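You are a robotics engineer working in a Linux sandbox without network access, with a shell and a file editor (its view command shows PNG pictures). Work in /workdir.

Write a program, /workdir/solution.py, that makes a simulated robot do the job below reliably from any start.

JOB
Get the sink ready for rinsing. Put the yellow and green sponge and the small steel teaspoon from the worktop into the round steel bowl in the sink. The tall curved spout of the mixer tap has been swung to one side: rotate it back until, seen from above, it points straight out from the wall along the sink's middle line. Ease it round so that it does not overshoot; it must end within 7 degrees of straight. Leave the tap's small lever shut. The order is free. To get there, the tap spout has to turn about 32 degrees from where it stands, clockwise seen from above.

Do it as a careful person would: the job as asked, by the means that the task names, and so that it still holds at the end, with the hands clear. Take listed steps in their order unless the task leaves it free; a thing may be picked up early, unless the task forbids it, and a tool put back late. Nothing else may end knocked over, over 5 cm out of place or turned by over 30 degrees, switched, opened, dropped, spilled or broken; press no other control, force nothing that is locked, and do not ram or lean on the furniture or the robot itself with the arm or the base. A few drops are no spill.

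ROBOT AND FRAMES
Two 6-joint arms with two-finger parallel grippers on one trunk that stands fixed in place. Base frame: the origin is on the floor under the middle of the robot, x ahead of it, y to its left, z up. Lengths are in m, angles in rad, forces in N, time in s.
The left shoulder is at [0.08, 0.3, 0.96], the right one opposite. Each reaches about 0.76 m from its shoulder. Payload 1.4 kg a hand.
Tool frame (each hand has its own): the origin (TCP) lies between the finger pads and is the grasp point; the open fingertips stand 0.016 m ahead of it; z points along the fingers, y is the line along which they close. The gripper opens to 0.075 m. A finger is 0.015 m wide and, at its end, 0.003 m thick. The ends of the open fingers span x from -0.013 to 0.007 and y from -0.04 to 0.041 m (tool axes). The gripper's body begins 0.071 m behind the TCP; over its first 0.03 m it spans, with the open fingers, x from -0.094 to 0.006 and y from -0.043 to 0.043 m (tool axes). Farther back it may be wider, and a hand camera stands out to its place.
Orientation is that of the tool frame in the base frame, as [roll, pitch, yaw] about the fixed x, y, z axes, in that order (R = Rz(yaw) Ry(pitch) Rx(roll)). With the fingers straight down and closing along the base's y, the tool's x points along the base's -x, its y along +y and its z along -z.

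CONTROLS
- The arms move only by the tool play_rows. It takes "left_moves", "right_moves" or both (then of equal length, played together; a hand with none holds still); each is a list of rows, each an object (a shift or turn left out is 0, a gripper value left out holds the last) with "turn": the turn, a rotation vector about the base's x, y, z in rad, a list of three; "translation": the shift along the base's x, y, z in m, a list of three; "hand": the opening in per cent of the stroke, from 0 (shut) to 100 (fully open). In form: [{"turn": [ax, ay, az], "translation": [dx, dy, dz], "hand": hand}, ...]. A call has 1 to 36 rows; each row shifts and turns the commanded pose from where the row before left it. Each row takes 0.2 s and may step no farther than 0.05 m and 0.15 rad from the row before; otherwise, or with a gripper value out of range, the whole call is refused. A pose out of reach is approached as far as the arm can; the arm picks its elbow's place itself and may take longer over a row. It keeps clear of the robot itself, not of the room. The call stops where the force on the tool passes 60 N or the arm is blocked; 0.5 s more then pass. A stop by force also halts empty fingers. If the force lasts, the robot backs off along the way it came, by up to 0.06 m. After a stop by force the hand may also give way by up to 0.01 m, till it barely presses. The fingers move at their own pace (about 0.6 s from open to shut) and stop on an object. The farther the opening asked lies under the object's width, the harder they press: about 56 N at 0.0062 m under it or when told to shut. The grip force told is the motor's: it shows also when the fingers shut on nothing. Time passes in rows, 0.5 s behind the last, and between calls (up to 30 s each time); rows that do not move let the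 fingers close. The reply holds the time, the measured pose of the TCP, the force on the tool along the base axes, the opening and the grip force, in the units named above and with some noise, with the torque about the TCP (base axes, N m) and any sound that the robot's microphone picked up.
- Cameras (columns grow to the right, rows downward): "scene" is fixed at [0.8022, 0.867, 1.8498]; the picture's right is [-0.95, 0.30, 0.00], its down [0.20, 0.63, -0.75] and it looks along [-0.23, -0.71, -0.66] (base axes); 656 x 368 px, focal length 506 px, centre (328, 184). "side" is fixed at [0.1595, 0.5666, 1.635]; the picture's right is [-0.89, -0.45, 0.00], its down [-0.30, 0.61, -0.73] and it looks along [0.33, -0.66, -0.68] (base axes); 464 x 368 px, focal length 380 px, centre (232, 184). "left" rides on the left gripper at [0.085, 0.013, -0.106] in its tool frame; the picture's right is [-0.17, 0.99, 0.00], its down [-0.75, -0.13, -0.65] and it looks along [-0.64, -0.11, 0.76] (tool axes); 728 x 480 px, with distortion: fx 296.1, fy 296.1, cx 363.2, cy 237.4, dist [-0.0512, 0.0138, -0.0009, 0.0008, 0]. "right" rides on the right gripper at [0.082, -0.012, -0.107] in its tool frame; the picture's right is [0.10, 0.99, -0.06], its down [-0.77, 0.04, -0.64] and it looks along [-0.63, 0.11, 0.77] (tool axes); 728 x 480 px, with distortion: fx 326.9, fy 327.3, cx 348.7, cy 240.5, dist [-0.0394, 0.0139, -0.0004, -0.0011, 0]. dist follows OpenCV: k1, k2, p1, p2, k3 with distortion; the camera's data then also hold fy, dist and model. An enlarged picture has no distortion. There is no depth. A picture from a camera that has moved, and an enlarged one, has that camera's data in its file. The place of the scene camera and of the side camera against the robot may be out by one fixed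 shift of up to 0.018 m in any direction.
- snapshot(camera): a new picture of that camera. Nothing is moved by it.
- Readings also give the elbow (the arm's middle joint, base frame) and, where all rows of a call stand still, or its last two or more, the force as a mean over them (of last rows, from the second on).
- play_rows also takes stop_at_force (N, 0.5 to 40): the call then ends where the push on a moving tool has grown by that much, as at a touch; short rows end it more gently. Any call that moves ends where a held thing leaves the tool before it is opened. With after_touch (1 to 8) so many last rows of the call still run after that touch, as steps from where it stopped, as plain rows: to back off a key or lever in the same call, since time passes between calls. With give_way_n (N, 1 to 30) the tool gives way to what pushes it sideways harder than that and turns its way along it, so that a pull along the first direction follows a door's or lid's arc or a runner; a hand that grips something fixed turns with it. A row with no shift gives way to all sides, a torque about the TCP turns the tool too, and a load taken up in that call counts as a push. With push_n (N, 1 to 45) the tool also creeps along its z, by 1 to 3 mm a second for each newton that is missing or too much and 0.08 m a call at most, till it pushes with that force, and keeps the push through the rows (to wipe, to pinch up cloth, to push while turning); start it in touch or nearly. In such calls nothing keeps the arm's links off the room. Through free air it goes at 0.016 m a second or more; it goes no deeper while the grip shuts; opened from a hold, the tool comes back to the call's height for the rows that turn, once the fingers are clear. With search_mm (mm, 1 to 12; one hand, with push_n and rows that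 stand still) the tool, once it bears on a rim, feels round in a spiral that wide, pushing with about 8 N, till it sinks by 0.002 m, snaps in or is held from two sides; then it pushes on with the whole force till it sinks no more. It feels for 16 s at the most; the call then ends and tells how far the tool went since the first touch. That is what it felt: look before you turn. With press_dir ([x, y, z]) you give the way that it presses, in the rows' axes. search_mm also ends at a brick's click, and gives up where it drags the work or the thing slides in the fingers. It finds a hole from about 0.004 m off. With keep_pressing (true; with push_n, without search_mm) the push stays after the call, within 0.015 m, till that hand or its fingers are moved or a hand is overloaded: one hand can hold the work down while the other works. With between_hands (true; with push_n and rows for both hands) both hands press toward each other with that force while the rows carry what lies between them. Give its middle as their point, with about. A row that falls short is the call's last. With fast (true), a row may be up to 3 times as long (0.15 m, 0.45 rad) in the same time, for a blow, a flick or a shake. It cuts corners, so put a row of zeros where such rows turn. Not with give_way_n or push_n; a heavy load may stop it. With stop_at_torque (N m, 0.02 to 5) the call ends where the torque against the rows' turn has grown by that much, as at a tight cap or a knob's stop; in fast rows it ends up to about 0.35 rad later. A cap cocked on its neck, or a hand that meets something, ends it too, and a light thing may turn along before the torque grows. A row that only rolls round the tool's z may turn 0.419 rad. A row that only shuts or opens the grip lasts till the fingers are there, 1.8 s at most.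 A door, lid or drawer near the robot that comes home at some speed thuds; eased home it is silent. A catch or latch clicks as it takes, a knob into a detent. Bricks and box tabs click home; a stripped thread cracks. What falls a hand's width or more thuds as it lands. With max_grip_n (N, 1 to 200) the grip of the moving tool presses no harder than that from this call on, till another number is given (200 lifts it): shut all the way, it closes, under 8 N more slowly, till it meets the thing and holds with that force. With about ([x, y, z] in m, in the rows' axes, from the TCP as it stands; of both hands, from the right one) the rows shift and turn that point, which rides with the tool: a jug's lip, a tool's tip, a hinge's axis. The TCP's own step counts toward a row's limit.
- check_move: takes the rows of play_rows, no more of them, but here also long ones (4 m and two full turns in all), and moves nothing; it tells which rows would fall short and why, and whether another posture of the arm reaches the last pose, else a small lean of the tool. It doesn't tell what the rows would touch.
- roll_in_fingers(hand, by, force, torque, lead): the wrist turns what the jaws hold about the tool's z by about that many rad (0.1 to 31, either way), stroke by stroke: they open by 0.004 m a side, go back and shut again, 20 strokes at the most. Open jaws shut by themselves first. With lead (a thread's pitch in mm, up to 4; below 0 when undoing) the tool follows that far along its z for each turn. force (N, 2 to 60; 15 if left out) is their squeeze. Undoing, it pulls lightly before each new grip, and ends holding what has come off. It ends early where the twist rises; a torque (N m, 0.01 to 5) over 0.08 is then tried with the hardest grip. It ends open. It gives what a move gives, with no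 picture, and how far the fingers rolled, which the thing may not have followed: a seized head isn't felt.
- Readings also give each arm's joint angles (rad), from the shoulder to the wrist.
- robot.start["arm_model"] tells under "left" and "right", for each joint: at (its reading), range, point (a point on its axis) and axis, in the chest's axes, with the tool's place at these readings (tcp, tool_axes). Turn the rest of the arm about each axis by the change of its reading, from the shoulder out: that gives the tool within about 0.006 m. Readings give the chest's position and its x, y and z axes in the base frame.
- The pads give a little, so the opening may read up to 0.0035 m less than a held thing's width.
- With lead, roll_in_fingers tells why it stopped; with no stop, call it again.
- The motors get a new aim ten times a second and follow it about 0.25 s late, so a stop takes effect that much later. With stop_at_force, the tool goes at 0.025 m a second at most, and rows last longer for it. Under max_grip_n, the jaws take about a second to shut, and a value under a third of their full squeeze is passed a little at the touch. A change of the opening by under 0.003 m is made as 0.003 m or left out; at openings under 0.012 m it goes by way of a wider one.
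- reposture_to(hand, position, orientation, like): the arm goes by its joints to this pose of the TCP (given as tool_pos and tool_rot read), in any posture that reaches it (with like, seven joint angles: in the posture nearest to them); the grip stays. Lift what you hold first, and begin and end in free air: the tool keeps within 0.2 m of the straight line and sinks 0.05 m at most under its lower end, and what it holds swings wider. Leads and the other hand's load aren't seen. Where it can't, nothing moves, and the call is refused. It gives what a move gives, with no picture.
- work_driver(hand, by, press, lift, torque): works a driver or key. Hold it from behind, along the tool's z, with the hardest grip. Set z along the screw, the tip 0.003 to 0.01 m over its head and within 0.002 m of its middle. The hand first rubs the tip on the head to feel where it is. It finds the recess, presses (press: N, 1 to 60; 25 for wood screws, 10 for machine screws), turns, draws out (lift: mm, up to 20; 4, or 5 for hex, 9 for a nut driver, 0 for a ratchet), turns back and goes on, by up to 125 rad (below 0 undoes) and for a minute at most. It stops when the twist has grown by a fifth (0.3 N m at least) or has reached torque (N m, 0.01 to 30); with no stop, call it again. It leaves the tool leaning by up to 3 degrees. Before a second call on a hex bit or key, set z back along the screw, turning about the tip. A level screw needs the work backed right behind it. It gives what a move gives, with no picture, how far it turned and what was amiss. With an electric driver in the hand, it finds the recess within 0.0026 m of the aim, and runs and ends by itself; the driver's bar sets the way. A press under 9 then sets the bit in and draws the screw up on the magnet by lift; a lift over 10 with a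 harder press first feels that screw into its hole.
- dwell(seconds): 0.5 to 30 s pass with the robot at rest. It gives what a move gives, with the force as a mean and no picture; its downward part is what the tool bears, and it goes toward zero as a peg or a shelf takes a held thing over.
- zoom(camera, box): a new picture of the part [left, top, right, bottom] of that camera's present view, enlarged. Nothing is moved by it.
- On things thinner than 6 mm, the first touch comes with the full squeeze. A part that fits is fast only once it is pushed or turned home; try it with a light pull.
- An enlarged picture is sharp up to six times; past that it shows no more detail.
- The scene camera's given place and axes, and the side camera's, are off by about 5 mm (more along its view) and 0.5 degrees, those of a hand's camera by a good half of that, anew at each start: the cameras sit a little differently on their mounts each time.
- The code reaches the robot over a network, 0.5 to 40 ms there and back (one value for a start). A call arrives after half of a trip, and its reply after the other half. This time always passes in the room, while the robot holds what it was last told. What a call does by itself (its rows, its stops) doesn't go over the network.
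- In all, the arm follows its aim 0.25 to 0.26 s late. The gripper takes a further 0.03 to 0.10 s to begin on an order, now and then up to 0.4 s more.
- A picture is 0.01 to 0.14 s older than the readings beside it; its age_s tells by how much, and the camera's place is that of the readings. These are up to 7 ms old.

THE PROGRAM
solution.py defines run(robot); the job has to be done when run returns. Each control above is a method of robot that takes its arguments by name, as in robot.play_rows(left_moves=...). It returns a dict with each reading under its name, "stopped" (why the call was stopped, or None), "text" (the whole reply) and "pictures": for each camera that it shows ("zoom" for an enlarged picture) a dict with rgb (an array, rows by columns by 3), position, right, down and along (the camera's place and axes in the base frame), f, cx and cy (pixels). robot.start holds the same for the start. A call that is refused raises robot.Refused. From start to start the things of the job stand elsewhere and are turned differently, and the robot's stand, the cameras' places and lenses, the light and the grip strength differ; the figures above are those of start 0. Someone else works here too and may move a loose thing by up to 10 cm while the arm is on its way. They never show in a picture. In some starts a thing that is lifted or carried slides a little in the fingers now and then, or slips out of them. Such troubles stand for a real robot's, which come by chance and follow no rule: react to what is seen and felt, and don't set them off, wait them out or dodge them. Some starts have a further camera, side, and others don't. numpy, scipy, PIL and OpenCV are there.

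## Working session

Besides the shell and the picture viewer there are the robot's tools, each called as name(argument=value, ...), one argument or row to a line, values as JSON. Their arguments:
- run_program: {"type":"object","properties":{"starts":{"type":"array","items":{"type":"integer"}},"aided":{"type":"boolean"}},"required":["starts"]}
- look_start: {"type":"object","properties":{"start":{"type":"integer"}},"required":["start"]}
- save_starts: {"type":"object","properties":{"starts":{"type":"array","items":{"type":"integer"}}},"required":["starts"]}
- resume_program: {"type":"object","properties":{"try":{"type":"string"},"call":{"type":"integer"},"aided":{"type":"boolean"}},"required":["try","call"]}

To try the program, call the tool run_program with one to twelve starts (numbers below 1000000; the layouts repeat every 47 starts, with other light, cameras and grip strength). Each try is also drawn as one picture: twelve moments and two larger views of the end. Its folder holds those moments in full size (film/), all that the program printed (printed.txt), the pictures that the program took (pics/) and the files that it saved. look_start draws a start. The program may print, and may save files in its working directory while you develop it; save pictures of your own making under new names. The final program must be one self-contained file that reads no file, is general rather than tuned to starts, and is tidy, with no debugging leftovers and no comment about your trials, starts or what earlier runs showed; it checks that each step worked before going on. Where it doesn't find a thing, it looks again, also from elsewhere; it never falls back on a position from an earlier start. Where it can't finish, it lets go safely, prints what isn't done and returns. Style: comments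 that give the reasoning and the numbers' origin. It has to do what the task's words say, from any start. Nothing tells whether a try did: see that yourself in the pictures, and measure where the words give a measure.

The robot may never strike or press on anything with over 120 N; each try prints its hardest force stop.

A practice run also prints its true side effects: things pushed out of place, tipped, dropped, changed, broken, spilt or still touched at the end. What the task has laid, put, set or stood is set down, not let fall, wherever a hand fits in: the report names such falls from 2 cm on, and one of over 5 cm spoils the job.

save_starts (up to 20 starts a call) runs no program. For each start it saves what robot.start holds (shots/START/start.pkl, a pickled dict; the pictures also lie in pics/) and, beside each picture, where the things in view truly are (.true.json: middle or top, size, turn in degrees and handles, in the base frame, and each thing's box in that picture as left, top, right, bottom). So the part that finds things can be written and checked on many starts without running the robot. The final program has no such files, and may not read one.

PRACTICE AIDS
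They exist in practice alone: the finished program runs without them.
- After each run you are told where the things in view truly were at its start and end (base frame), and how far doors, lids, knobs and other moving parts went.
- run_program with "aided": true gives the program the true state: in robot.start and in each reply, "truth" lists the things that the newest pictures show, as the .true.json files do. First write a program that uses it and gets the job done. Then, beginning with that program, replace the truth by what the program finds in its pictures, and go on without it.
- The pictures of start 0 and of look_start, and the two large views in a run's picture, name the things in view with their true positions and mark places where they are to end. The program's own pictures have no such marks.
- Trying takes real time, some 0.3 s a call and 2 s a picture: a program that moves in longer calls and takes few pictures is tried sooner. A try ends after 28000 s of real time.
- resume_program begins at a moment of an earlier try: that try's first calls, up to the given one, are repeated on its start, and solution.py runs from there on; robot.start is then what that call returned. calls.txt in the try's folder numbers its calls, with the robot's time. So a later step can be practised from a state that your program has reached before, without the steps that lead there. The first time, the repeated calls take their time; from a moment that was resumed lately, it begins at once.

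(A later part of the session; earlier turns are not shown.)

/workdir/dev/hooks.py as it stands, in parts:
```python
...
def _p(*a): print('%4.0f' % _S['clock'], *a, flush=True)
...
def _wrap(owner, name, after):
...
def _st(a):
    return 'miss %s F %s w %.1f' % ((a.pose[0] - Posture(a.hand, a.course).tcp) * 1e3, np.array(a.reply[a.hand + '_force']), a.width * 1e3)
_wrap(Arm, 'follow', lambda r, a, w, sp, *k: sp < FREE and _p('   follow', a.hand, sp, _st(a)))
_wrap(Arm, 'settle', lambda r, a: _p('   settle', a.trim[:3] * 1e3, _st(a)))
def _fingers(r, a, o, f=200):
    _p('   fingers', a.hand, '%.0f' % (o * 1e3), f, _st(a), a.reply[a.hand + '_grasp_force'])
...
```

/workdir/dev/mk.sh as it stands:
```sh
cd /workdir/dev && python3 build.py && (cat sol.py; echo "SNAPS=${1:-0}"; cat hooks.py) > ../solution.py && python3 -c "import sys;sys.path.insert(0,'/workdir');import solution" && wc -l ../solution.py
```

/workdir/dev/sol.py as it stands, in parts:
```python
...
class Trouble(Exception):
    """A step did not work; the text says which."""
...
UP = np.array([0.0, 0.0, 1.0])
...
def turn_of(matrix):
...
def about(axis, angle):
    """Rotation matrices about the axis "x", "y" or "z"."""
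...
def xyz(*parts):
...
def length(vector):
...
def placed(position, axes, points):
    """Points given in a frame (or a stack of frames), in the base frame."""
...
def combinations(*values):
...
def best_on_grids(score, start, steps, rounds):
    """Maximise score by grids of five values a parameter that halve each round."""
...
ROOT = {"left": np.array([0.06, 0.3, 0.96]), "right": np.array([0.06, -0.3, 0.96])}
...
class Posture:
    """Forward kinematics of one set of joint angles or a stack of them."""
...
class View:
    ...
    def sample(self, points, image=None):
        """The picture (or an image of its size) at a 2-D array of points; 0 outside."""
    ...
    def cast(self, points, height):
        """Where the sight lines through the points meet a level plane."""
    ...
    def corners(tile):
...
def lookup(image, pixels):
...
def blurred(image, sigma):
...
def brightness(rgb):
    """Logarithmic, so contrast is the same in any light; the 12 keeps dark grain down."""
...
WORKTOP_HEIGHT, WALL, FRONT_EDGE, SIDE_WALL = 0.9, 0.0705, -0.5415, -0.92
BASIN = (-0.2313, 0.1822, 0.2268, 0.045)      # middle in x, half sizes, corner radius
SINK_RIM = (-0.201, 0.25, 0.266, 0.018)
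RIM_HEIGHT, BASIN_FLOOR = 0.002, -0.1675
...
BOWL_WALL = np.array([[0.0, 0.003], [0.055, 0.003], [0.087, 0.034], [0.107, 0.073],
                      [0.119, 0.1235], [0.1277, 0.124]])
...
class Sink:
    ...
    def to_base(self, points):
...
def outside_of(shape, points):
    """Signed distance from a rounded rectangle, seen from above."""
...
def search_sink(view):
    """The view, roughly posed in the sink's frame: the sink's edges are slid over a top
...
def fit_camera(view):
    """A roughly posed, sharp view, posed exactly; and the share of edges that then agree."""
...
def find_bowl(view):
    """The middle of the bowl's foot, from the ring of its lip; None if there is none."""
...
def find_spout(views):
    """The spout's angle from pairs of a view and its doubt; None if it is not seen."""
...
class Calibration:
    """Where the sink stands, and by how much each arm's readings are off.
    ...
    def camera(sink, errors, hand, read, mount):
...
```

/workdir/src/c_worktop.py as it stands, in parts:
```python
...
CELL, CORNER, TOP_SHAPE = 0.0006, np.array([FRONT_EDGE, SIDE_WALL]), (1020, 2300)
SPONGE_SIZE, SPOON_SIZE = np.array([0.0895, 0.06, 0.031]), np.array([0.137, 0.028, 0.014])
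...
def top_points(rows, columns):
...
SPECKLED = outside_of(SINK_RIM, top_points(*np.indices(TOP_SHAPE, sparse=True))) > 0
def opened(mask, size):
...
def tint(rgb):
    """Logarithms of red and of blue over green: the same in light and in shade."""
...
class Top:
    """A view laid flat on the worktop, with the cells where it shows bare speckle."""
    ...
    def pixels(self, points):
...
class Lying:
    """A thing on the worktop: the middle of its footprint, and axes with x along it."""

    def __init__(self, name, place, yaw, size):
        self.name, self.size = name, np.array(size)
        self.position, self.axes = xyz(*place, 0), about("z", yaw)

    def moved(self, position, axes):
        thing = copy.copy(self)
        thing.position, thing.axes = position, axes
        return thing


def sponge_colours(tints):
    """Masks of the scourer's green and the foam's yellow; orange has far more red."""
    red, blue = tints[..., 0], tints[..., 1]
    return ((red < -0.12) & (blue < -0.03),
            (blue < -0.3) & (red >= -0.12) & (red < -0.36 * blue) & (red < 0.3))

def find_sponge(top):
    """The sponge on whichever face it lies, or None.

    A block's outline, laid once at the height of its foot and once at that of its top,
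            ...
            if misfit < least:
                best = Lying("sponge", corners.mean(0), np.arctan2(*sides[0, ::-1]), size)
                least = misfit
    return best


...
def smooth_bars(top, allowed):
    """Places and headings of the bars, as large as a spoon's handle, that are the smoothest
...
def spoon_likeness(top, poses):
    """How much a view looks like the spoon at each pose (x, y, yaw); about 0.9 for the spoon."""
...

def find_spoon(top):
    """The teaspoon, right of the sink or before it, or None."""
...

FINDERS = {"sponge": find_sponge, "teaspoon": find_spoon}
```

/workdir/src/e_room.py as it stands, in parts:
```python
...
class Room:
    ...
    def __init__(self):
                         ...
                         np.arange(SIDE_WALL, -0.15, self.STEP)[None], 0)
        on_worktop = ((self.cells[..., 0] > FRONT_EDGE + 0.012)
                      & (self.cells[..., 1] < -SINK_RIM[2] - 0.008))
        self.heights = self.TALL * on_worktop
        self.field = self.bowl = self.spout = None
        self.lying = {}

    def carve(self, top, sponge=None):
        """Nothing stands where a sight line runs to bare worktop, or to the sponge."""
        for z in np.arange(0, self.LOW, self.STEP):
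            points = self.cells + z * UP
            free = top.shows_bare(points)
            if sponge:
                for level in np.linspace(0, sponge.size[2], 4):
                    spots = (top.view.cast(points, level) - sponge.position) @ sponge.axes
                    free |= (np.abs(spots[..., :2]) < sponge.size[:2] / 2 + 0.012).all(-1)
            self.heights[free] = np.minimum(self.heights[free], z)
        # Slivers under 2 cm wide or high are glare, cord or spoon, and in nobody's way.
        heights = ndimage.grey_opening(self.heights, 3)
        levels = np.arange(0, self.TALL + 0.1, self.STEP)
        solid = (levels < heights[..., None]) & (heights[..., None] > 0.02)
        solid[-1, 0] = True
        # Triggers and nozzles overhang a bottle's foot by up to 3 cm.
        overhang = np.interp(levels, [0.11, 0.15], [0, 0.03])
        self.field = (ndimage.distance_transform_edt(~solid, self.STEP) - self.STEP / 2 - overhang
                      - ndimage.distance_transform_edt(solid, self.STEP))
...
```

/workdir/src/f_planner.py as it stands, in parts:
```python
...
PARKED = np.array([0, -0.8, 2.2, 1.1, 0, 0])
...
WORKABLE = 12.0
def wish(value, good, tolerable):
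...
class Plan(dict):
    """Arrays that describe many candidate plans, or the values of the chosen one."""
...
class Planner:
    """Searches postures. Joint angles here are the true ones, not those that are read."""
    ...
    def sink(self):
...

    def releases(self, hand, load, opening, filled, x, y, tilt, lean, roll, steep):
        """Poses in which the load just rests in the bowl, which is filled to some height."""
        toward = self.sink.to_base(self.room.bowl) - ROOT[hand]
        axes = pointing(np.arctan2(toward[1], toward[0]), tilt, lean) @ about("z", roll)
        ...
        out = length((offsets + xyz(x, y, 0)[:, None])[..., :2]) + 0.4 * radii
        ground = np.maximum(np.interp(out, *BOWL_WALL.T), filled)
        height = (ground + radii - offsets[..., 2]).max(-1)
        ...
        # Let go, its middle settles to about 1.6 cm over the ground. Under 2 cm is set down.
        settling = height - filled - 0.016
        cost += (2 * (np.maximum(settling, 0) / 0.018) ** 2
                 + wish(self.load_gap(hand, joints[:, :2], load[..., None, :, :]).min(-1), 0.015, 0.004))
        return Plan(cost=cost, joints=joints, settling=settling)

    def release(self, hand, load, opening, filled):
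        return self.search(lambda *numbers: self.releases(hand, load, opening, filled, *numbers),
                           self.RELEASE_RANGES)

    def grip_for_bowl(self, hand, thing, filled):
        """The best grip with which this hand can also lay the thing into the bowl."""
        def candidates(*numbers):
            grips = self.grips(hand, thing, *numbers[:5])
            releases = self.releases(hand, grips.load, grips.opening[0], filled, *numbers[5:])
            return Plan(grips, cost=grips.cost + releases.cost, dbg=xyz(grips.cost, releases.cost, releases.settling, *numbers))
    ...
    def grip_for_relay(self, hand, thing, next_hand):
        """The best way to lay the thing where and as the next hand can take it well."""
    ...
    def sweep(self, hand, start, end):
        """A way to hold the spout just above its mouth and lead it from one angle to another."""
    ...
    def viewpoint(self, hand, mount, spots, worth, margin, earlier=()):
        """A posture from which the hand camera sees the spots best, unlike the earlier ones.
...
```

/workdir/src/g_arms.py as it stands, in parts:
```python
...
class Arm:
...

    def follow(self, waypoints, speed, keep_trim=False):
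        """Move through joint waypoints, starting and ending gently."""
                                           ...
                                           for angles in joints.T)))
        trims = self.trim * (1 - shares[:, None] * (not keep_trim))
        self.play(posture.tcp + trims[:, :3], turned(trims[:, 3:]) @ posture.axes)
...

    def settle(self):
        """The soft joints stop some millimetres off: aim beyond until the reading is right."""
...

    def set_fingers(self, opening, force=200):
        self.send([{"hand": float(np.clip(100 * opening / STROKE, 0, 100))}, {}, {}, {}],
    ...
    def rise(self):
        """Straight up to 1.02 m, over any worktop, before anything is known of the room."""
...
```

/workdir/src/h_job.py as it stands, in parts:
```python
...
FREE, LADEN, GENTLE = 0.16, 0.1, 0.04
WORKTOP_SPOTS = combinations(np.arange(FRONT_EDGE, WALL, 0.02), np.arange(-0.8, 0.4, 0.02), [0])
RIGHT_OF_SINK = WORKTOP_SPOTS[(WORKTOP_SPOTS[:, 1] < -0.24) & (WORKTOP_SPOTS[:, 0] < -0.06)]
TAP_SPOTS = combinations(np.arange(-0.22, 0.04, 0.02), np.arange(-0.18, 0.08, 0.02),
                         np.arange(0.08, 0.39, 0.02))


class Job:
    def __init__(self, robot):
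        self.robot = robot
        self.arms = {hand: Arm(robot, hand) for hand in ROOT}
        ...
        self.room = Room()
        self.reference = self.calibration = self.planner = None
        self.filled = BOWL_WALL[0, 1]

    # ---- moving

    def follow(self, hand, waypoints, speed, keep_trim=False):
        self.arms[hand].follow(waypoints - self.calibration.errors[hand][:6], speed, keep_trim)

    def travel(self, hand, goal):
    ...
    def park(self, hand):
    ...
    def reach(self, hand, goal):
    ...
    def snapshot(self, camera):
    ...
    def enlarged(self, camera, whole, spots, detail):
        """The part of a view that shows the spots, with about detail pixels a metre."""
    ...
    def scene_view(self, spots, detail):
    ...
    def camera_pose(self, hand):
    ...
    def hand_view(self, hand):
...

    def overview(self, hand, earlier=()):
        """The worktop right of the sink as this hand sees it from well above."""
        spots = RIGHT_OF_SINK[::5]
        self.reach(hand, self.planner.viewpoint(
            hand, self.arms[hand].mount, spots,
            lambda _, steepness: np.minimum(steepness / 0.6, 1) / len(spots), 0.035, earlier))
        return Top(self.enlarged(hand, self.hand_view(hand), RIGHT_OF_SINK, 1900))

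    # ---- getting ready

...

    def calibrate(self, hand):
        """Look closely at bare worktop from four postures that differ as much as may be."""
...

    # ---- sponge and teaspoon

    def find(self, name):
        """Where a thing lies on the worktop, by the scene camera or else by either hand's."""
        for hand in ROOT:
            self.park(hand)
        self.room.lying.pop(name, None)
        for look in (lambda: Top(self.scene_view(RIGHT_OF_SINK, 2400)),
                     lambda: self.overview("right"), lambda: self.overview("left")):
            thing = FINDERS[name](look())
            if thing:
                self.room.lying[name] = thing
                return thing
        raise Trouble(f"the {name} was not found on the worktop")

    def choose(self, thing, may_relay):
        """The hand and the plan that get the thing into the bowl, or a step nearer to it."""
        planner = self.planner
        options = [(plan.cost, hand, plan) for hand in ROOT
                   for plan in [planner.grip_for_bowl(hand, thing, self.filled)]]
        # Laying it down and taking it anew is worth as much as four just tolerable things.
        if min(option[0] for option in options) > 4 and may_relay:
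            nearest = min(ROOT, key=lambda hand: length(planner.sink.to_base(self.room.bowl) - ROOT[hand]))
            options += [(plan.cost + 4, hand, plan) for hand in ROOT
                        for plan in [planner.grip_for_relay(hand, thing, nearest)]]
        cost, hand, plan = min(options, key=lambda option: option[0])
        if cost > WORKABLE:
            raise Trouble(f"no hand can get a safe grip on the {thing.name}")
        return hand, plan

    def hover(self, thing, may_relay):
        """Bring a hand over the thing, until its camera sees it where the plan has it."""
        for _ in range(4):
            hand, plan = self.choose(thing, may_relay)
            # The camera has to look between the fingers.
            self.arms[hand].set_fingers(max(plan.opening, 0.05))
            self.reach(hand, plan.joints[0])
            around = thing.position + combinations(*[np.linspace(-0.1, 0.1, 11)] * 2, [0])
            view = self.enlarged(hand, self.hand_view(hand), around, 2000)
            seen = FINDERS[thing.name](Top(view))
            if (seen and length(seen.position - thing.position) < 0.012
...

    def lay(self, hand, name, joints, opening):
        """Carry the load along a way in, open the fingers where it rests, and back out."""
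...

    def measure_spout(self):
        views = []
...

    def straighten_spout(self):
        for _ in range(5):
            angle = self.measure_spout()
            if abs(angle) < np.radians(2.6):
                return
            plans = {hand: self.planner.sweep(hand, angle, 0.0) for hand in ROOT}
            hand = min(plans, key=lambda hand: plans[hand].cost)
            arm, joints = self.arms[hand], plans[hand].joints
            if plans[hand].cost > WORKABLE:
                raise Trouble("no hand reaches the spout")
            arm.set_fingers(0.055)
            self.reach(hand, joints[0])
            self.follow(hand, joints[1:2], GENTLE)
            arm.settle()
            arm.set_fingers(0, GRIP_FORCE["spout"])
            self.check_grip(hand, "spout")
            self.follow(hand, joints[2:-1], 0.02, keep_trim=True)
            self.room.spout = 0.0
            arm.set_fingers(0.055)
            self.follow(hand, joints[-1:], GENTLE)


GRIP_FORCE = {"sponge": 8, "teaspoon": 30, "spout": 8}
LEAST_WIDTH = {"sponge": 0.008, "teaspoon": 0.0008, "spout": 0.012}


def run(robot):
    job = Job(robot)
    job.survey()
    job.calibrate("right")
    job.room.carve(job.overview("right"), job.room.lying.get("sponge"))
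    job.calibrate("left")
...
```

```bash
cd /workdir && python3 - <<'E'
p='src/c_worktop.py';s=open(p).read()
s=s.replace('''    """A thing on the worktop: the middle of its footprint, and axes with x along it."""

    def __init__(self, name, place, yaw, size):
        self.name, self.size = name, np.array(size)
''','''    """A thing on the worktop: the middle of its footprint, and axes with x along it.

    Its certainty is about 0.9 in a clear sight of it; look-alikes stay under SURE.
    """
    SURE = 0.7

    def __init__(self, name, place, yaw, size, certainty):
        self.name, self.size, self.certainty = name, np.array(size), certainty
''')
s=s.replace('''        thing.position, thing.axes = position, axes
        return thing
''','''        thing.position, thing.axes = position, axes
        return thing

    def lies_as(self, other):
        """Whether a grip that was planned for the other suits this one too."""
        return (length(self.position - other.position) < 0.015 and self.size[2] == other.size[2]
                and self.axes[:, 0] @ other.axes[:, 0] > np.cos(0.15))
''')
s=s.replace('def find_sponge(top):','def find_sponge(top, expected=None):')
s=s.replace('''                best = Lying("sponge", corners.mean(0), np.arctan2(*sides[0, ::-1]), size)
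''','''                # Its two ends are alike: keep the one that counted as the front before.
                ahead = -sides[0] if expected and sides[0] @ expected.axes[:2, 0] < 0 else sides[0]
                best = Lying("sponge", corners.mean(0), np.arctan2(*ahead[::-1]), size, 1 - misfit)
''')
a=s.index('def find_spoon(top):');b=s.index('FINDERS =')
s=s[:a]+'''def find_spoon(top, expected=None):
    """The teaspoon, right of the sink or before it, or None."""
    def score(poses):
        # Where another picture has just shown it, a poorer likeness is enough.
        known = expected and length(poses[:, :2] - expected.position[:2]) < 0.012
        return spoon_likeness(top, poses) + (0 if known is None else 0.15 * known)

    # The far corner, out of the arms' reach, holds only the kettle's cord.
    sideways = top_points(0, np.arange(TOP_SHAPE[1]))[:, 1]
    allowed = (top.seen & SPECKLED & (length(blurred(top.tint, 4)) < 0.3)
               & (sideways > SIDE_WALL + 0.17) & (sideways < 0.2))
    starts = [[*expected.position[:2], turn_of(expected.axes)[2]]] if expected else []
    for bar, heading in smooth_bars(top, allowed):
        # The handle slopes, so an oblique view turns it by up to 0.3 rad. Either end may be the bowl.
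        turns = heading + np.arange(-0.3, 0.31, 0.04)
        ahead, aside, yaw = combinations(np.arange(-0.009, 0.052, 0.003), [-0.002, 0, 0.002],
                                         np.r_[turns, turns + np.pi]).T
        places = placed(top.view.cast(bar, 0.007), about("z", yaw), xyz(ahead, aside, 0)[:, None])
        poses = np.column_stack([places[:, 0, :2], yaw])
        starts.append(poses[score(poses).argmax()])
    best, most = None, 0.55
    for start in starts:
        pose, likeness = best_on_grids(score, start, [0.002, 0.002, 0.03], 3)
        if likeness > most:
            best, most = Lying("teaspoon", pose[:2], pose[2], SPOON_SIZE, likeness), likeness
    return best


'''+s[b:]+'''


class BowlPicture:
    """What a view shows through the bowl's mouth, in cells of 1 mm."""
    CELLS = xyz(*0.001 * np.mgrid[-120:121, -120:121], BOWL_WALL[-1, 1])
    INSIDE = length(CELLS[..., :2]) < BOWL_WALL[-2, 0] - 0.008

    def __init__(self, top, bowl):
        rgb = top.view.sample(bowl + self.CELLS, blurred(top.view.rgb, 1))
        self.level = brightness(rgb) - blurred(brightness(rgb), 15)
        green, yellow = sponge_colours(tint(rgb) - top.cast)
        # The steel mirrors the sponge's colours, so the scourer's green marks its place best.
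        self.colours = [opened(mask & self.INSIDE, 7) for mask in (green, yellow)]
        self.sight_lines = top.view.cast(bowl + self.CELLS, BASIN_FLOOR + SPONGE_SIZE[2]) - bowl

    def sponge(self, empty):
        """Where the sponge lies from the bowl's middle: 6 cm² of a colour that the empty bowl
        did not show, a ninth of its face. None if it is not there."""
        for now, before in zip(self.colours, empty.colours):
            if np.sum(now & ~before) > 600:
                return self.sight_lines[now & ~before].mean(0)
        return None

    def shows_more_than(self, before):
        """Whether 1 cm² differs by a fifth from all that was within 3 mm of it before."""
        darkest, brightest = (extreme(before.level, np.ones((7, 7))) for extreme in (cv2.erode, cv2.dilate))
        return np.sum(self.INSIDE & ((self.level < darkest - 0.2) | (self.level > brightest + 0.2))) > 100
'''
open(p,'w').write(s)

p='src/e_room.py';s=open(p).read()
a=s.index('        on_worktop = ((self');b=s.index('        # Slivers under')
s=s[:a]+'''        self.field = self.bowl = self.spout = None
        # The things that lie on the worktop, and the top of the sponge once it is in the bowl.
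        self.lying, self.bed = {}, None

    def carve(self, tops):
        """Map the worktop anew: nothing stands where a sight line runs to bare speckle, or to
        the sponge, which is kept track of by itself."""
        heights = self.TALL * ((self.cells[..., 0] > FRONT_EDGE + 0.012)
                               & (self.cells[..., 1] < -SINK_RIM[2] - 0.012))
        sponge = self.lying.get("sponge")
        for top in tops:
            # The bare cells spill some 3 mm over the edges of things.
            bare = cv2.erode(opened(top.bare, 45).view(np.uint8), np.ones((9, 9)))
            for z in np.arange(0, self.LOW, self.STEP):
                points = self.cells + z * UP
                free = lookup(bare, top.pixels(points)) > 0
                for level in np.linspace(0, sponge.size[2], 4) if sponge else ():
                    spots = (top.view.cast(points, level) - sponge.position) @ sponge.axes
                    free |= (np.abs(spots[..., :2]) < sponge.size[:2] / 2 + 0.012).all(-1)
                heights[free] = np.minimum(heights[free], z)
'''+s[b:].replace("heights = ndimage.grey_opening(self.heights, 3)","self.heights = heights = ndimage.grey_opening(heights, 3)")
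open(p,'w').write(s)

p='src/f_planner.py';s=open(p).read()
s=s.replace('''def releases(self, hand, load, opening, filled, x, y, tilt, lean, roll, steep):
        """Poses in which the load just rests in the bowl, which is filled to some height."""
''','''def releases(self, hand, load, opening, x, y, tilt, lean, roll, steep):
        """Poses in which the load just rests in the bowl, or on the sponge if that is there."""
        bed = xyz(0, 0, BOWL_WALL[0, 1]) if self.room.bed is None else self.room.bed
''')
s=s.replace("np.interp(out, *BOWL_WALL.T), filled)","np.interp(out, *BOWL_WALL.T), bed[2])")
s=s.replace("settling = height - filled - 0.016","settling = height - bed[2] - 0.016")
s=s.replace('''/ 0.018) ** 2
''','''/ 0.018) ** 2
                 + wish(np.hypot(x - bed[0], y - bed[1]), 0.008, 0.035)
''')
s=s.replace("opening, filled):","opening):").replace("opening, filled, *numbers","opening, *numbers").replace("thing, filled):","thing):").replace("grips.opening[0], filled, ","grips.opening[0], ")
open(p,'w').write(s)

p='src/g_arms.py';s=open(p).read()
s=s.replace('def follow(self, waypoints, speed, keep_trim=False):','def follow(self, waypoints, speed, trim=0.0):')
s=s.replace("trims = self.trim * (1 - shares[:, None] * (not keep_trim))","trims = self.trim + shares[:, None] * (trim - self.trim)")
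a=s.index('    def settle');b=s.index('    def set_fingers')
s=s[:a]+'''    def steer(self, waypoints, speed):
        """Move through waypoints, making up on each leg for what the one before fell short.

        Friction stops the soft joints up to a centimetre off. Corrected at rest they stick
        and then jump, but corrected on the way they follow.
        """
        trim, most = self.trim, np.repeat([0.02, 0.08], 3)
        for waypoint in waypoints:
            self.follow([waypoint], speed, trim)
            tcp, axes = self.pose
            if length(self.aim[0] - tcp) > 0.035:
                raise Trouble(f"something holds the {self.hand} hand back")
            trim = np.clip(np.r_[self.aim[0] - tcp, turn_of(self.aim[1] @ axes.T)], -most, most)

'''+s[b:]
open(p,'w').write(s)

p='src/h_job.py';s=open(p).read()
a=s.index('    # ---- getting ready')
head=s[:a]
head=head.replace('''                         np.arange(0.08, 0.39, 0.02))
''','''                         np.arange(0.08, 0.39, 0.02))
BASIN_SPOTS = WORKTOP_SPOTS[outside_of(BASIN, WORKTOP_SPOTS) < -0.01] - 0.04 * UP
# The squeeze for each thing, and the opening under which the fingers hold nothing.
GRIP_FORCE = {"sponge": 8, "teaspoon": 30, "spout": 8}
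LEAST_WIDTH = {"sponge": 0.008, "teaspoon": 0.0012, "spout": 0.012}
''')
head=head.replace('''        self.reference = self.calibration = self.planner = None
        self.filled = BOWL_WALL[0, 1]
''','''        # The first and the latest top view of the scene camera.
        self.reference = self.scene = None
        self.calibration = self.planner = self.empty_bowl = None
''')
head=head.replace('''    def follow(self, hand, waypoints, speed, keep_trim=False):
        self.arms[hand].follow(waypoints - self.calibration.errors[hand][:6], speed, keep_trim)
''','''    def follow(self, hand, waypoints, speed):
        self.arms[hand].follow(waypoints - self.calibration.errors[hand][:6], speed)

    def steer(self, hand, waypoints, speed=GENTLE):
        """From the first waypoint exactly to the last, checking the way at every half leg."""
        halves = (np.repeat(waypoints, 2, 0)[1:-1] + np.repeat(waypoints, 2, 0)[2:]) / 2
        self.arms[hand].steer(halves - self.calibration.errors[hand][:6], speed)
''')
head=head.replace('''    def overview(self, hand, earlier=()):
        """The worktop right of the sink as this hand sees it from well above."""
        spots = RIGHT_OF_SINK[::5]
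        self.reach(hand, self.planner.viewpoint(
            hand, self.arms[hand].mount, spots,
            lambda _, steepness: np.minimum(steepness / 0.6, 1) / len(spots), 0.035, earlier))
''','''    def overview(self, hand, earlier):
        """The worktop right of the sink from well above, from a posture unlike the earlier ones."""
        spots = RIGHT_OF_SINK[::5]
        earlier.append(self.planner.viewpoint(
            hand, self.arms[hand].mount, spots,
            lambda _, steepness: np.minimum(steepness / 0.6, 1) / len(spots), 0.035, earlier))
        self.reach(hand, earlier[-1])
''')
s=head+'''    def look_at_scene(self):
        """A new top view with both arms out of the way; returns what is in the bowl."""
        for hand in ROOT:
            self.park(hand)
        self.scene = Top(self.scene_view(np.vstack([RIGHT_OF_SINK, BASIN_SPOTS]), 2400))
        self.locate_bowl(self.scene.view)
        contents = BowlPicture(self.scene, self.room.bowl)
        self.room.bed = contents.sponge(self.empty_bowl)
        return contents

    def locate_bowl(self, view):
        """Note where the bowl stands now; tells whether it has moved."""
        before, bowl = self.room.bowl, find_bowl(view)
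        if bowl is None:
            return False
        self.room.bowl = bowl
        return before is None or length(bowl - before) > 0.008

    def map_worktop(self, tops):
        self.room.lying = {}
        for name, finder in FINDERS.items():
            for top in tops:
                known = self.room.lying.get(name)
                seen = finder(top, known)
                if seen and (known is None or seen.certainty > known.certainty):
                    self.room.lying[name] = seen
        self.room.carve(tops)

    # ---- getting ready

    def survey(self):
        """Take both arms out of the picture, and find the sink and what stands around it."""
        for arm in self.arms.values():
            arm.rise()
            arm.follow([PARKED], FREE)
        for _ in range(3):
            given = self.snapshot("scene")
            view, agreement = fit_camera(self.enlarged("scene", search_sink(given),
                                                       np.vstack([WORKTOP_SPOTS, TAP_SPOTS]), 2400))
            self.room.bowl, self.room.spout = find_bowl(view), find_spout([(view, 0.0015)])
            if agreement > 0.5 and self.room.bowl is not None and self.room.spout is not None:
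                break
        else:
            raise Trouble("the sink with its bowl and tap was not found")
        self.reference = self.scene = Top(view)
        self.calibration = Calibration(given, view)
        self.planner = Planner(self.room, self.calibration)
        self.empty_bowl = BowlPicture(self.scene, self.room.bowl)
        self.map_worktop([self.scene])

'''+s[s.index('    def calibrate'):s.index('    # ---- sponge and teaspoon')]+'''    # ---- sponge and teaspoon

    def find(self, name):
        """Where a thing lies. The hands' cameras see what the bottles hide from the scene's."""
        tops, earlier = [self.scene], []
        for hand in ("right", "left", "right"):
            tops.append(self.overview(hand, earlier))
            self.map_worktop(tops)
            if name in self.room.lying and self.room.lying[name].certainty > Lying.SURE:
                break
        if name not in self.room.lying:
            raise Trouble(f"the {name} was not found on the worktop")
        return self.room.lying[name]

    def choose(self, thing):
        """The hand and the plan that get the thing into the bowl, or a step nearer to it."""
        planner = self.planner
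        options = [(plan.cost, hand, plan) for hand in ROOT
                   for plan in [planner.grip_for_bowl(hand, thing)]]
        # Laying it down and taking it anew is worth as much as four just tolerable things.
        if min(option[0] for option in options) > 4:
            nearest = min(ROOT, key=lambda hand: length(planner.sink.to_base(self.room.bowl) - ROOT[hand]))
            options += [(plan.cost + 4, hand, plan) for hand in ROOT
                        for plan in [planner.grip_for_relay(hand, thing, nearest)]]
        cost, hand, plan = min(options, key=lambda option: option[0])
        if cost > WORKABLE:
            raise Trouble(f"no hand can get a safe grip on the {thing.name}")
        return hand, plan

    def hover(self, thing):
        """Bring a hand over the thing, until its camera sees it where the plan has it."""
        for _ in range(3):
            hand, plan = self.choose(thing)
            # The camera has to look between the fingers.
            self.arms[hand].set_fingers(max(plan.opening, 0.05))
            self.reach(hand, plan.joints[0])
            around = thing.position + combinations(*[np.linspace(-0.1, 0.1, 11)] * 2, [0])
            view = self.enlarged(hand, self.hand_view(hand), around, 2000)
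            seen = FINDERS[thing.name](Top(view), thing)
            if seen and seen.lies_as(thing):
                # Its place counts from the camera, so what the calibration misses cancels.
                position, axes = self.camera_pose(hand)
                place = position + axes @ view.axes.T @ (seen.position - view.position)
                grips = self.planner.grips(hand, seen.moved(place, seen.axes), *plan.numbers[:5, None])
                return hand, Plan(plan, joints=grips.joints[0])
            if seen is None or seen.certainty < Lying.SURE:
                break
            thing = self.room.lying[thing.name] = seen
        raise Trouble(f"the {thing.name} no longer lies where it was seen")

    def holds(self, hand, name):
        return LEAST_WIDTH[name] < self.arms[hand].width

    def check_grip(self, hand, name):
        if not self.holds(hand, name):
            raise Trouble(f"the {name} is not in the {hand} hand")

    def take(self, hand, name, plan):
        arm = self.arms[hand]
        arm.set_fingers(plan.opening)
        self.steer(hand, plan.joints)
        arm.set_fingers(0, GRIP_FORCE[name])
        self.loads[hand] = plan.load
        del self.room.lying[name]
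        self.follow(hand, plan.joints[::-1], GENTLE)
        self.check_grip(hand, name)

    def lay(self, hand, name, joints, opening):
        """Carry the load along a way in, open the fingers where it rests, and back out."""
        self.travel(hand, joints[0])
        self.check_grip(hand, name)
        self.steer(hand, joints)
        self.check_grip(hand, name)
        self.arms[hand].set_fingers(opening)
        self.loads[hand] = None
        self.follow(hand, joints[::-1], LADEN)

    def lay_in_bowl(self, hand, name, plan):
        for _ in range(3):
            release = self.planner.release(hand, plan.load, plan.opening)
            if release.cost > WORKABLE:
                break
            self.travel(hand, release.joints[0])
            # The bowl is loose too, and may have been moved meanwhile.
            if not self.locate_bowl(self.scene_view(BASIN_SPOTS, 1000)):
                return self.lay(hand, name, release.joints, plan.opening)
        raise Trouble(f"the {hand} hand cannot get into the bowl")

    def transfer(self, name):
        """Take the thing and lay it into the bowl, or where the hand nearer to that gets it."""
        hand, plan = self.hover(self.find(name))
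        try:
            self.take(hand, name, plan)
            if "down" in plan:
                self.lay(hand, name, plan.down, plan.opening)
            else:
                self.lay_in_bowl(hand, name, plan)
        except Trouble:
            if self.loads[hand] is not None and self.holds(hand, name):
                self.lay(hand, name, plan.joints, plan.opening)
            raise
        finally:
            self.loads[hand] = None

    def put_in_bowl(self, name):
        before = BowlPicture(self.scene, self.room.bowl)
        for _ in range(7):
            try:
                self.transfer(name)
            except Trouble as trouble:
                print(f"Trying again: {trouble}.")
            contents = self.look_at_scene()
            inside = self.room.bed is not None if name == "sponge" else contents.shows_more_than(before)
            outside = FINDERS[name](self.scene)
            if inside and not (outside and outside.certainty > Lying.SURE):
                return
        raise Trouble(f"the {name} is not seen in the bowl")

    # ---- the tap

'''+s[s.index('    def measure_spout'):s.index('    def straighten_spout')]+'''    def straighten_spout(self):
        for _ in range(5):
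            angle = self.measure_spout()
            if abs(angle) < np.radians(2.6):
                return
            plans = {hand: self.planner.sweep(hand, angle, 0.0) for hand in ROOT}
            hand = min(plans, key=lambda hand: plans[hand].cost)
            arm, joints = self.arms[hand], plans[hand].joints
            if plans[hand].cost > WORKABLE:
                raise Trouble("no hand reaches the spout")
            arm.set_fingers(0.055)
            self.reach(hand, joints[0])
            self.steer(hand, joints[:2])
            arm.set_fingers(0, GRIP_FORCE["spout"])
            self.check_grip(hand, "spout")
            self.steer(hand, joints[1:-1], 0.02)
            self.check_grip(hand, "spout")
            self.room.spout = 0.0
            arm.set_fingers(0.055)
            self.follow(hand, joints[-1:], GENTLE)


def run(robot):
    job = Job(robot)
    job.survey()
    job.calibrate("right")
    job.calibrate("left")
    job.put_in_bowl("sponge")
    job.put_in_bowl("teaspoon")
    job.straighten_spout()
'''
open(p,'w').write(s)

p='dev/hooks.py';s=open(p).read()
s=s.replace("_wrap(Arm, 'follow', lambda r, a, w, sp, *k: sp < FREE and _p('   follow', a.hand, sp, _st(a)))","_wrap(Arm, 'follow', lambda r, a, w, sp, *k: sp < FREE and _p('   steer' if k else '   follow', a.hand, a.trim[:3] * 1e3 if k else sp, _st(a)))")
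s=s.replace("_wrap(Arm, 'settle', lambda r, a: _p('   settle', a.trim[:3] * 1e3, _st(a)))\n","""_wrap(BowlPicture, 'sponge', lambda r, b, e: _p('bed', r is not None and r * 1e3, [int(np.sum(x & ~y)) for x, y in zip(b.colours, e.colours)]))
_wrap(BowlPicture, 'shows_more_than', lambda r, b, e: _p('more', r))
""")
s=s.replace("return 'miss %s F","return 'miss %s %.1f F").replace(".tcp) * 1e3, np.array(a.reply",".tcp) * 1e3, np.degrees(length(turn_of(a.pose[1] @ Posture(a.hand, a.course).axes.T))), np.array(a.reply")
open(p,'w').write(s)
E
bash dev/mk.sh 1
```

```text
1783 ../solution.py
```

run_program(
  starts=[0,7],
  aided=true,
)

```text
start 0: the program ran to its end; ended at 328 s after 206 calls; force stops 0; side effects: none; picture: runs/010_start0/film.png
truly, at the start (base frame, m): sponge middle [0.422, -0.247, 0.903]; steel mixing bowl middle [0.617, 0.104, 0.782], turned -43.0 degrees; teaspoon middle [0.457, -0.398, 0.894], turned -9.0 degrees; tap spout middle [0.766, 0.098, 1.152], turned to 32.0 degrees (shut 0.0, open 60.0); dish brush middle [0.395, -0.631, 0.906], turned -71.0 degrees; top drawer middle [0.516, -0.475, 0.759], slid to 0.0 (shut 0.0, open 0.463); plug middle [0.835, 0.317, 0.902], turned -97.0 degrees; kettle switch middle [0.57, -0.556, 0.924], turned to 0.0 degrees (shut 0.0, open 14.0); dish rack middle [0.611, 0.616, 0.948], turned -6.0 degrees; second drawer middle [0.516, -0.475, 0.619], slid to 0.0 (shut 0.0, open 0.463); kettle base cord middle [0.567, -0.698, 0.918]; tap lever middle [0.83, 0.078, 0.957], turned to 0.0 degrees (shut 0.0, open 40.0); kettle base middle [0.666, -0.506, 0.898], turned -92.0 degrees; kettle middle [0.664, -0.536, 0.998], turned -92.0 degrees; kettle base plug middle [0.52, -0.76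, 1.052], turned 178.0 degrees
truly, at the end (base frame, m): sponge middle [0.607, 0.112, 0.744]; steel mixing bowl middle [0.616, 0.104, 0.782], turned -43.0 degrees; teaspoon middle [0.622, 0.126, 0.765], turned -31.0 degrees; tap spout middle [0.766, 0.098, 1.152], turned to 32.0 degrees (shut 0.0, open 60.0); dish brush middle [0.395, -0.631, 0.906], turned -71.0 degrees; top drawer middle [0.516, -0.475, 0.759], slid to 0.0 (shut 0.0, open 0.463); kettle switch middle [0.57, -0.556, 0.924], turned to 0.0 degrees (shut 0.0, open 14.0)
truly, parts that move: tap spout turns from 0 (shut) to 60 (open) degrees: 32 at the start, 32 to 32 on the way, 32 at the end; top drawer slides from 0 (shut) to 463 (open) mm: 0 at the start, 0 to 0 on the way, 0 at the end; kettle switch turns from 0 (shut) to 14 (open) degrees: 0 at the start, 0 to 0 on the way, 0 at the end; second drawer slides from 0 (shut) to 463 (open) mm: 0 at the start, 0 to 0 on the way, 0 at the end; tap lever turns from 0 (shut) to 40 (open) degrees: 0 at the start, 0 to 0 on the way, 0 at the end; kettle lid turns from 0 (shut) to 82 (open) degrees: -0 at the start, -0 to -0 on the way, -0 at the end; spray bottle trigger turns from 0 (shut) to 20 (open) degrees: -0 at the start, -0 to -0 on the way, -0 at the end; washing-up liquid pump slides from 0 (shut) to 13 (open) mm: -0 at the start, -0 to -0 on the way, -0 at the end
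 25.7
 281    fingers right 0 30 miss [0.9 2.2 3.1] 0.7 F [-0.8  0.6  3.4] w 6.7 36.1
 285    follow right 0.04 miss [-1.1 -0.1 -9.2] 1.3 F [ 1.7 -1.7 -2.4] w 6.7
 285 release 0.3 fall 3 [ 3.2 13.6] [42.  -1.1 83.2]
 285    detour right 2.3 vs 2.0
 298    follow right 0.1 miss [-2.4  0.1  3.5] 0.6 F [-6.5 -5.4  0. ] w 6.7
 298 bowl [-215.2  -37.2]
 301    steer right [0. 0. 0.] miss [-1.1  0.5  8. ] 0.5 F [0.1 0.9 1.7] w 6.7
 303    steer right [ 1.1 -0.5 -8. ] miss [-2.6  0.3 -3.6] 0.5 F [-3.4 -2.   1.4] w 6.7
 305    steer right [ 3.7 -0.8 -4.5] miss [ 1.4  0.8 -0.5] 0.3 F [1.2 2.  1.3] w 6.7
 307    steer right [ 2.3 -1.5 -4. ] miss [ 0.3 -0.5  2. ] 0.2 F [-2.1 -1.7  2. ] w 6.7
 309    steer right [ 2. -1. -6.] miss [-1.2 -1.4 -4.6] 0.5 F [-11.4  -7.3   1.5] w 6.7
 311    steer right [ 3.2  0.4 -1.4] miss [5.2 2.6 7.9] 1.1 F [-7.9 -6.3  1.5] w 6.7
 312    fingers right 26 200 miss [5.5 2.9 8.1] 1.3 F [-2.1 -0.5  2.3] w 25.7 0.2
 315    follow right 0.1 miss [ -0.4  -0.5 -16.1] 1.1 F [-0.2  0.3 -2.6] w 25.7
 322 bowl [-215.2  -38.7]
 322 bed [-13.4   0.8  31. ] [4434, 1080]
 322 more True
 322 find teaspoon None  [0.23, 0.23, 0.22]
 322 spout 32.0 41.0/0.25 32.0/0.29 33.5/0.49 true 32.0
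Traceback (most recent call last):
  File "solution.py", line 1779, in run
    try: _run(_Rob(robot))
         ~~~~^^^^^^^^^^^^^
  File "solution.py", line 1708, in run
    job.straighten_spout()
    ~~~~~~~~~~~~~~~~~~~~^^
  File "solution.py", line 1684, in straighten_spout
    plans = {hand: self.planner.sweep(hand, angle, 0.0) for hand in ROOT}
                   ~~~~~~~~~~~~~~~~~~^^^^^^^^^^^^^^^^^^
  File "solution.py", line 1736, in g
    r = f(*a, **k)
  File "solution.py", line 1246, in sweep
    return self.search(candidates, [(-1.2, 1.2), (-1.2, 1.2), (0.9, 2.2),
           ~~~~~~~~~~~^^^^^^^^^^^^^^^^^^^^^^^^^^^^^^^^^^^^^^^^^^^^^^^^^^^
  File "solution.py", line 1050, in search
    best = tried[np.argsort(candidates(*tried.T).cost)[:25]]
                            ~~~~~~~~~~^^^^^^^^^^
  File "solution.py", line 1238, in candidates
    back = 0.06 * np.r_[1, 0 * shares, 1][:, None] * axes[:, order, :, 2]
           ~~~~~~~~~~~~~~~~~~~~~~~~~~~~~~~~~~~~~~~~^~~~~~~~~~~~~~~~~~~~~~
ValueError: operands could not be broadcast together with shapes (8,1) (8,1500,3) 

 322 real 756s

start 7: the program ran to its end; ended at 661 s after 381 calls; force stops 0; side effects: none; picture: runs/010_start7/film.png
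truly, at the start (base frame, m): sponge middle [0.393, 0.055, 0.958]; steel mixing bowl middle [0.747, 0.333, 0.831], turned 156.0 degrees; teaspoon middle [0.575, -0.154, 0.949], turned -151.0 degrees; tap spout middle [0.865, 0.263, 1.221], turned to 32.0 degrees (shut 0.0, open 60.0); dish brush middle [0.395, -0.476, 0.961], turned -79.0 degrees; kettle base plug middle [0.531, -0.616, 1.116], turned 173.0 degrees; kettle base cord middle [0.586, -0.556, 0.974]; kettle switch middle [0.601, -0.407, 0.98], turned to 0.0 degrees (shut 0.0, open 14.0); top drawer middle [0.551, -0.317, 0.807], slid to 0.0 (shut 0.0, open 0.488)
truly, at the end (base frame, m): sponge middle [0.416, 0.037, 0.958]; steel mixing bowl middle [0.747, 0.333, 0.831], turned 156.0 degrees; teaspoon middle [0.575, -0.154, 0.949], turned -151.0 degrees; tap spout middle [0.865, 0.263, 1.221], turned to 32.0 degrees (shut 0.0, open 60.0); dish brush middle [0.395, -0.476, 0.961], turned -79.0 degrees; top drawer middle [0.551, -0.317, 0.807], slid to 0.0 (shut 0.0, open 0.488); kettle switch middle [0.601, -0.407, 0.98], turned to 0.0 degrees (shut 0.0, open 14.0); kettle base cord middle [0.586, -0.556, 0.974]; kettle base plug middle [0.531, -0.616, 1.116], turned 173.0 degrees
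truly, parts that move: tap spout turns from 0 (shut) to 60 (open) degrees: 32 at the start, 32 to 32 on the way, 32 at the end; kettle switch turns from 0 (shut) to 14 (open) degrees: 0 at the start, 0 to 0 on the way, 0 at the end; top drawer slides from 0 (shut) to 488 (open) mm: 0 at the start, 0 to 0 on the way, 0 at the end; kettle lid turns from 0 (shut) to 82 (open) degrees: -0 at the start, -0 to -0 on the way, -0 at the end; spray bottle trigger turns from 0 (shut) to 20 (open) degrees: -0 at the start, -0 to -0 on the way, -0 at the end; washing-up liquid pump slides from 0 (shut) to 13 (open) mm: -0 at the start, -0 to -0 on the way, -0 at the end
]
 582 find teaspoon (array([-292.3, -469.6]), -145) err [0.8 1.7] [0.9, 0.89, 0.37]
 582 choose sponge right relay 0.0 along -4 pitch 57 lean 1
 606    fingers right 75 200 miss [2.7 0.1 0.6] 0.5 F [-0.4  1.6 -3.3] w 74.8 0.1
 613 speckle [ 0.4 -0.2 -0.2] [-0.2  0.   0.1] sd 0.5
 613   cal right 16 1.0 [-10.2   5.3   2.4   5.7  -0.4] [-0.1  0.4 -0.4  3.2 -0.3  1.2]
 613 find sponge (array([-467.5, -308.6]), 167) err [-0.1 -0.9] []
 615    fingers right 75 200 miss [ 0.9 -1.   2.2] 0.8 F [-1.6 -5.7 -2.2] w 74.8 0.0
 618    steer right [0. 0. 0.] miss [-0.3  3.5 -4.2] 0.9 F [0.  5.2 1.5] w 74.8
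 620    steer right [ 0.3 -3.5  4.2] miss [-0.3  0.6 -1.1] 0.2 F [0.8 5.6 1.3] w 74.8
 622    steer right [ 0.7 -4.1  5.3] miss [-0.5 -0.8  0.5] 0.3 F [0.9 5.7 0.4] w 74.8
 624    steer right [ 1.2 -3.4  4.8] miss [ 0.2 -0.3  4.6] 0.6 F [0.3 2.5 1.3] w 74.8
 626    steer right [ 1.1 -3.1  0.1] miss [ 0.5 -0.9  5.4] 0.7 F [-0.1  2.1  1.1] w 74.8
 628    steer right [ 0.5 -2.1 -5.3] miss [0.3 0.3 3. ] 0.2 F [-0.3 -1.5  1.8] w 74.8
 630    fingers right 0 8 miss [0.9 1.2 2. ] 0.3 F [-2.2 -4.7  0.5] w 56.0 4.9
 636    follow right 0.04 miss [0.5 0.9 1.8] 0.8 F [-1.9 -6.9 -2.3] w 55.6
 637    follow right 0.1 miss [-0.3  2.2  1.9] 0.8 F [-0.6 -3.8 -0.1] w 55.6
 640    steer right [0. 0. 0.] miss [-1.8  3.6 -2.1] 0.7 F [1.  4.1 1.2] w 55.6
 642    steer right [ 1.8 -3.6  2.1] miss [ 1.2  0.7 -3.4] 0.8 F [0.5 4.7 0.6] w 55.6
 644    steer right [ 0.6 -4.3  5.5] miss [ 0.6 -0.7 -0.1] 0.3 F [2.1 6.  1.4] w 55.6
 646    steer right [ 0.1 -3.6  5.6] miss [-1.3 -0.5  0.5] 0.4 F [1.  6.1 1.5] w 55.6
 648    steer right [ 1.4 -3.1  5. ] miss [ 1.4 -0.4  6.9] 0.9 F [-0.1  2.3  1.1] w 55.6
 650    steer right [-0.  -2.7 -1.9] miss [0.4 0.2 5. ] 0.7 F [0.2 1.1 1.3] w 55.6
 651    fingers right 75 200 miss [0.1 0.  3.4] 0.4 F [-1.8 -3.2 -0.1] w 74.4 0.0
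 654    follow right 0.1 miss [0.9 0.8 1.6] 0.7 F [-0.8 -4.7 -2.4] w 74.4
 660 bowl [-185.2   13.8]
 660 bed False [0, 0]
 660 find sponge (array([-466.6, -309.4]), 167) err [-0.1 -1.8] []
 660 TROUBLE the sponge is not seen in the bowl
Traceback (most recent call last):
  File "solution.py", line 1779, in run
    try: _run(_Rob(robot))
         ~~~~^^^^^^^^^^^^^
  File "solution.py", line 1706, in run
    job.put_in_bowl("sponge")
    ~~~~~~~~~~~~~~~^^^^^^^^^^
  File "solution.py", line 1662, in put_in_bowl
    raise Trouble(f"the {name} is not seen in the bowl")
<run_path>.Trouble: the sponge is not seen in the bowl

 660 real 1735s
```

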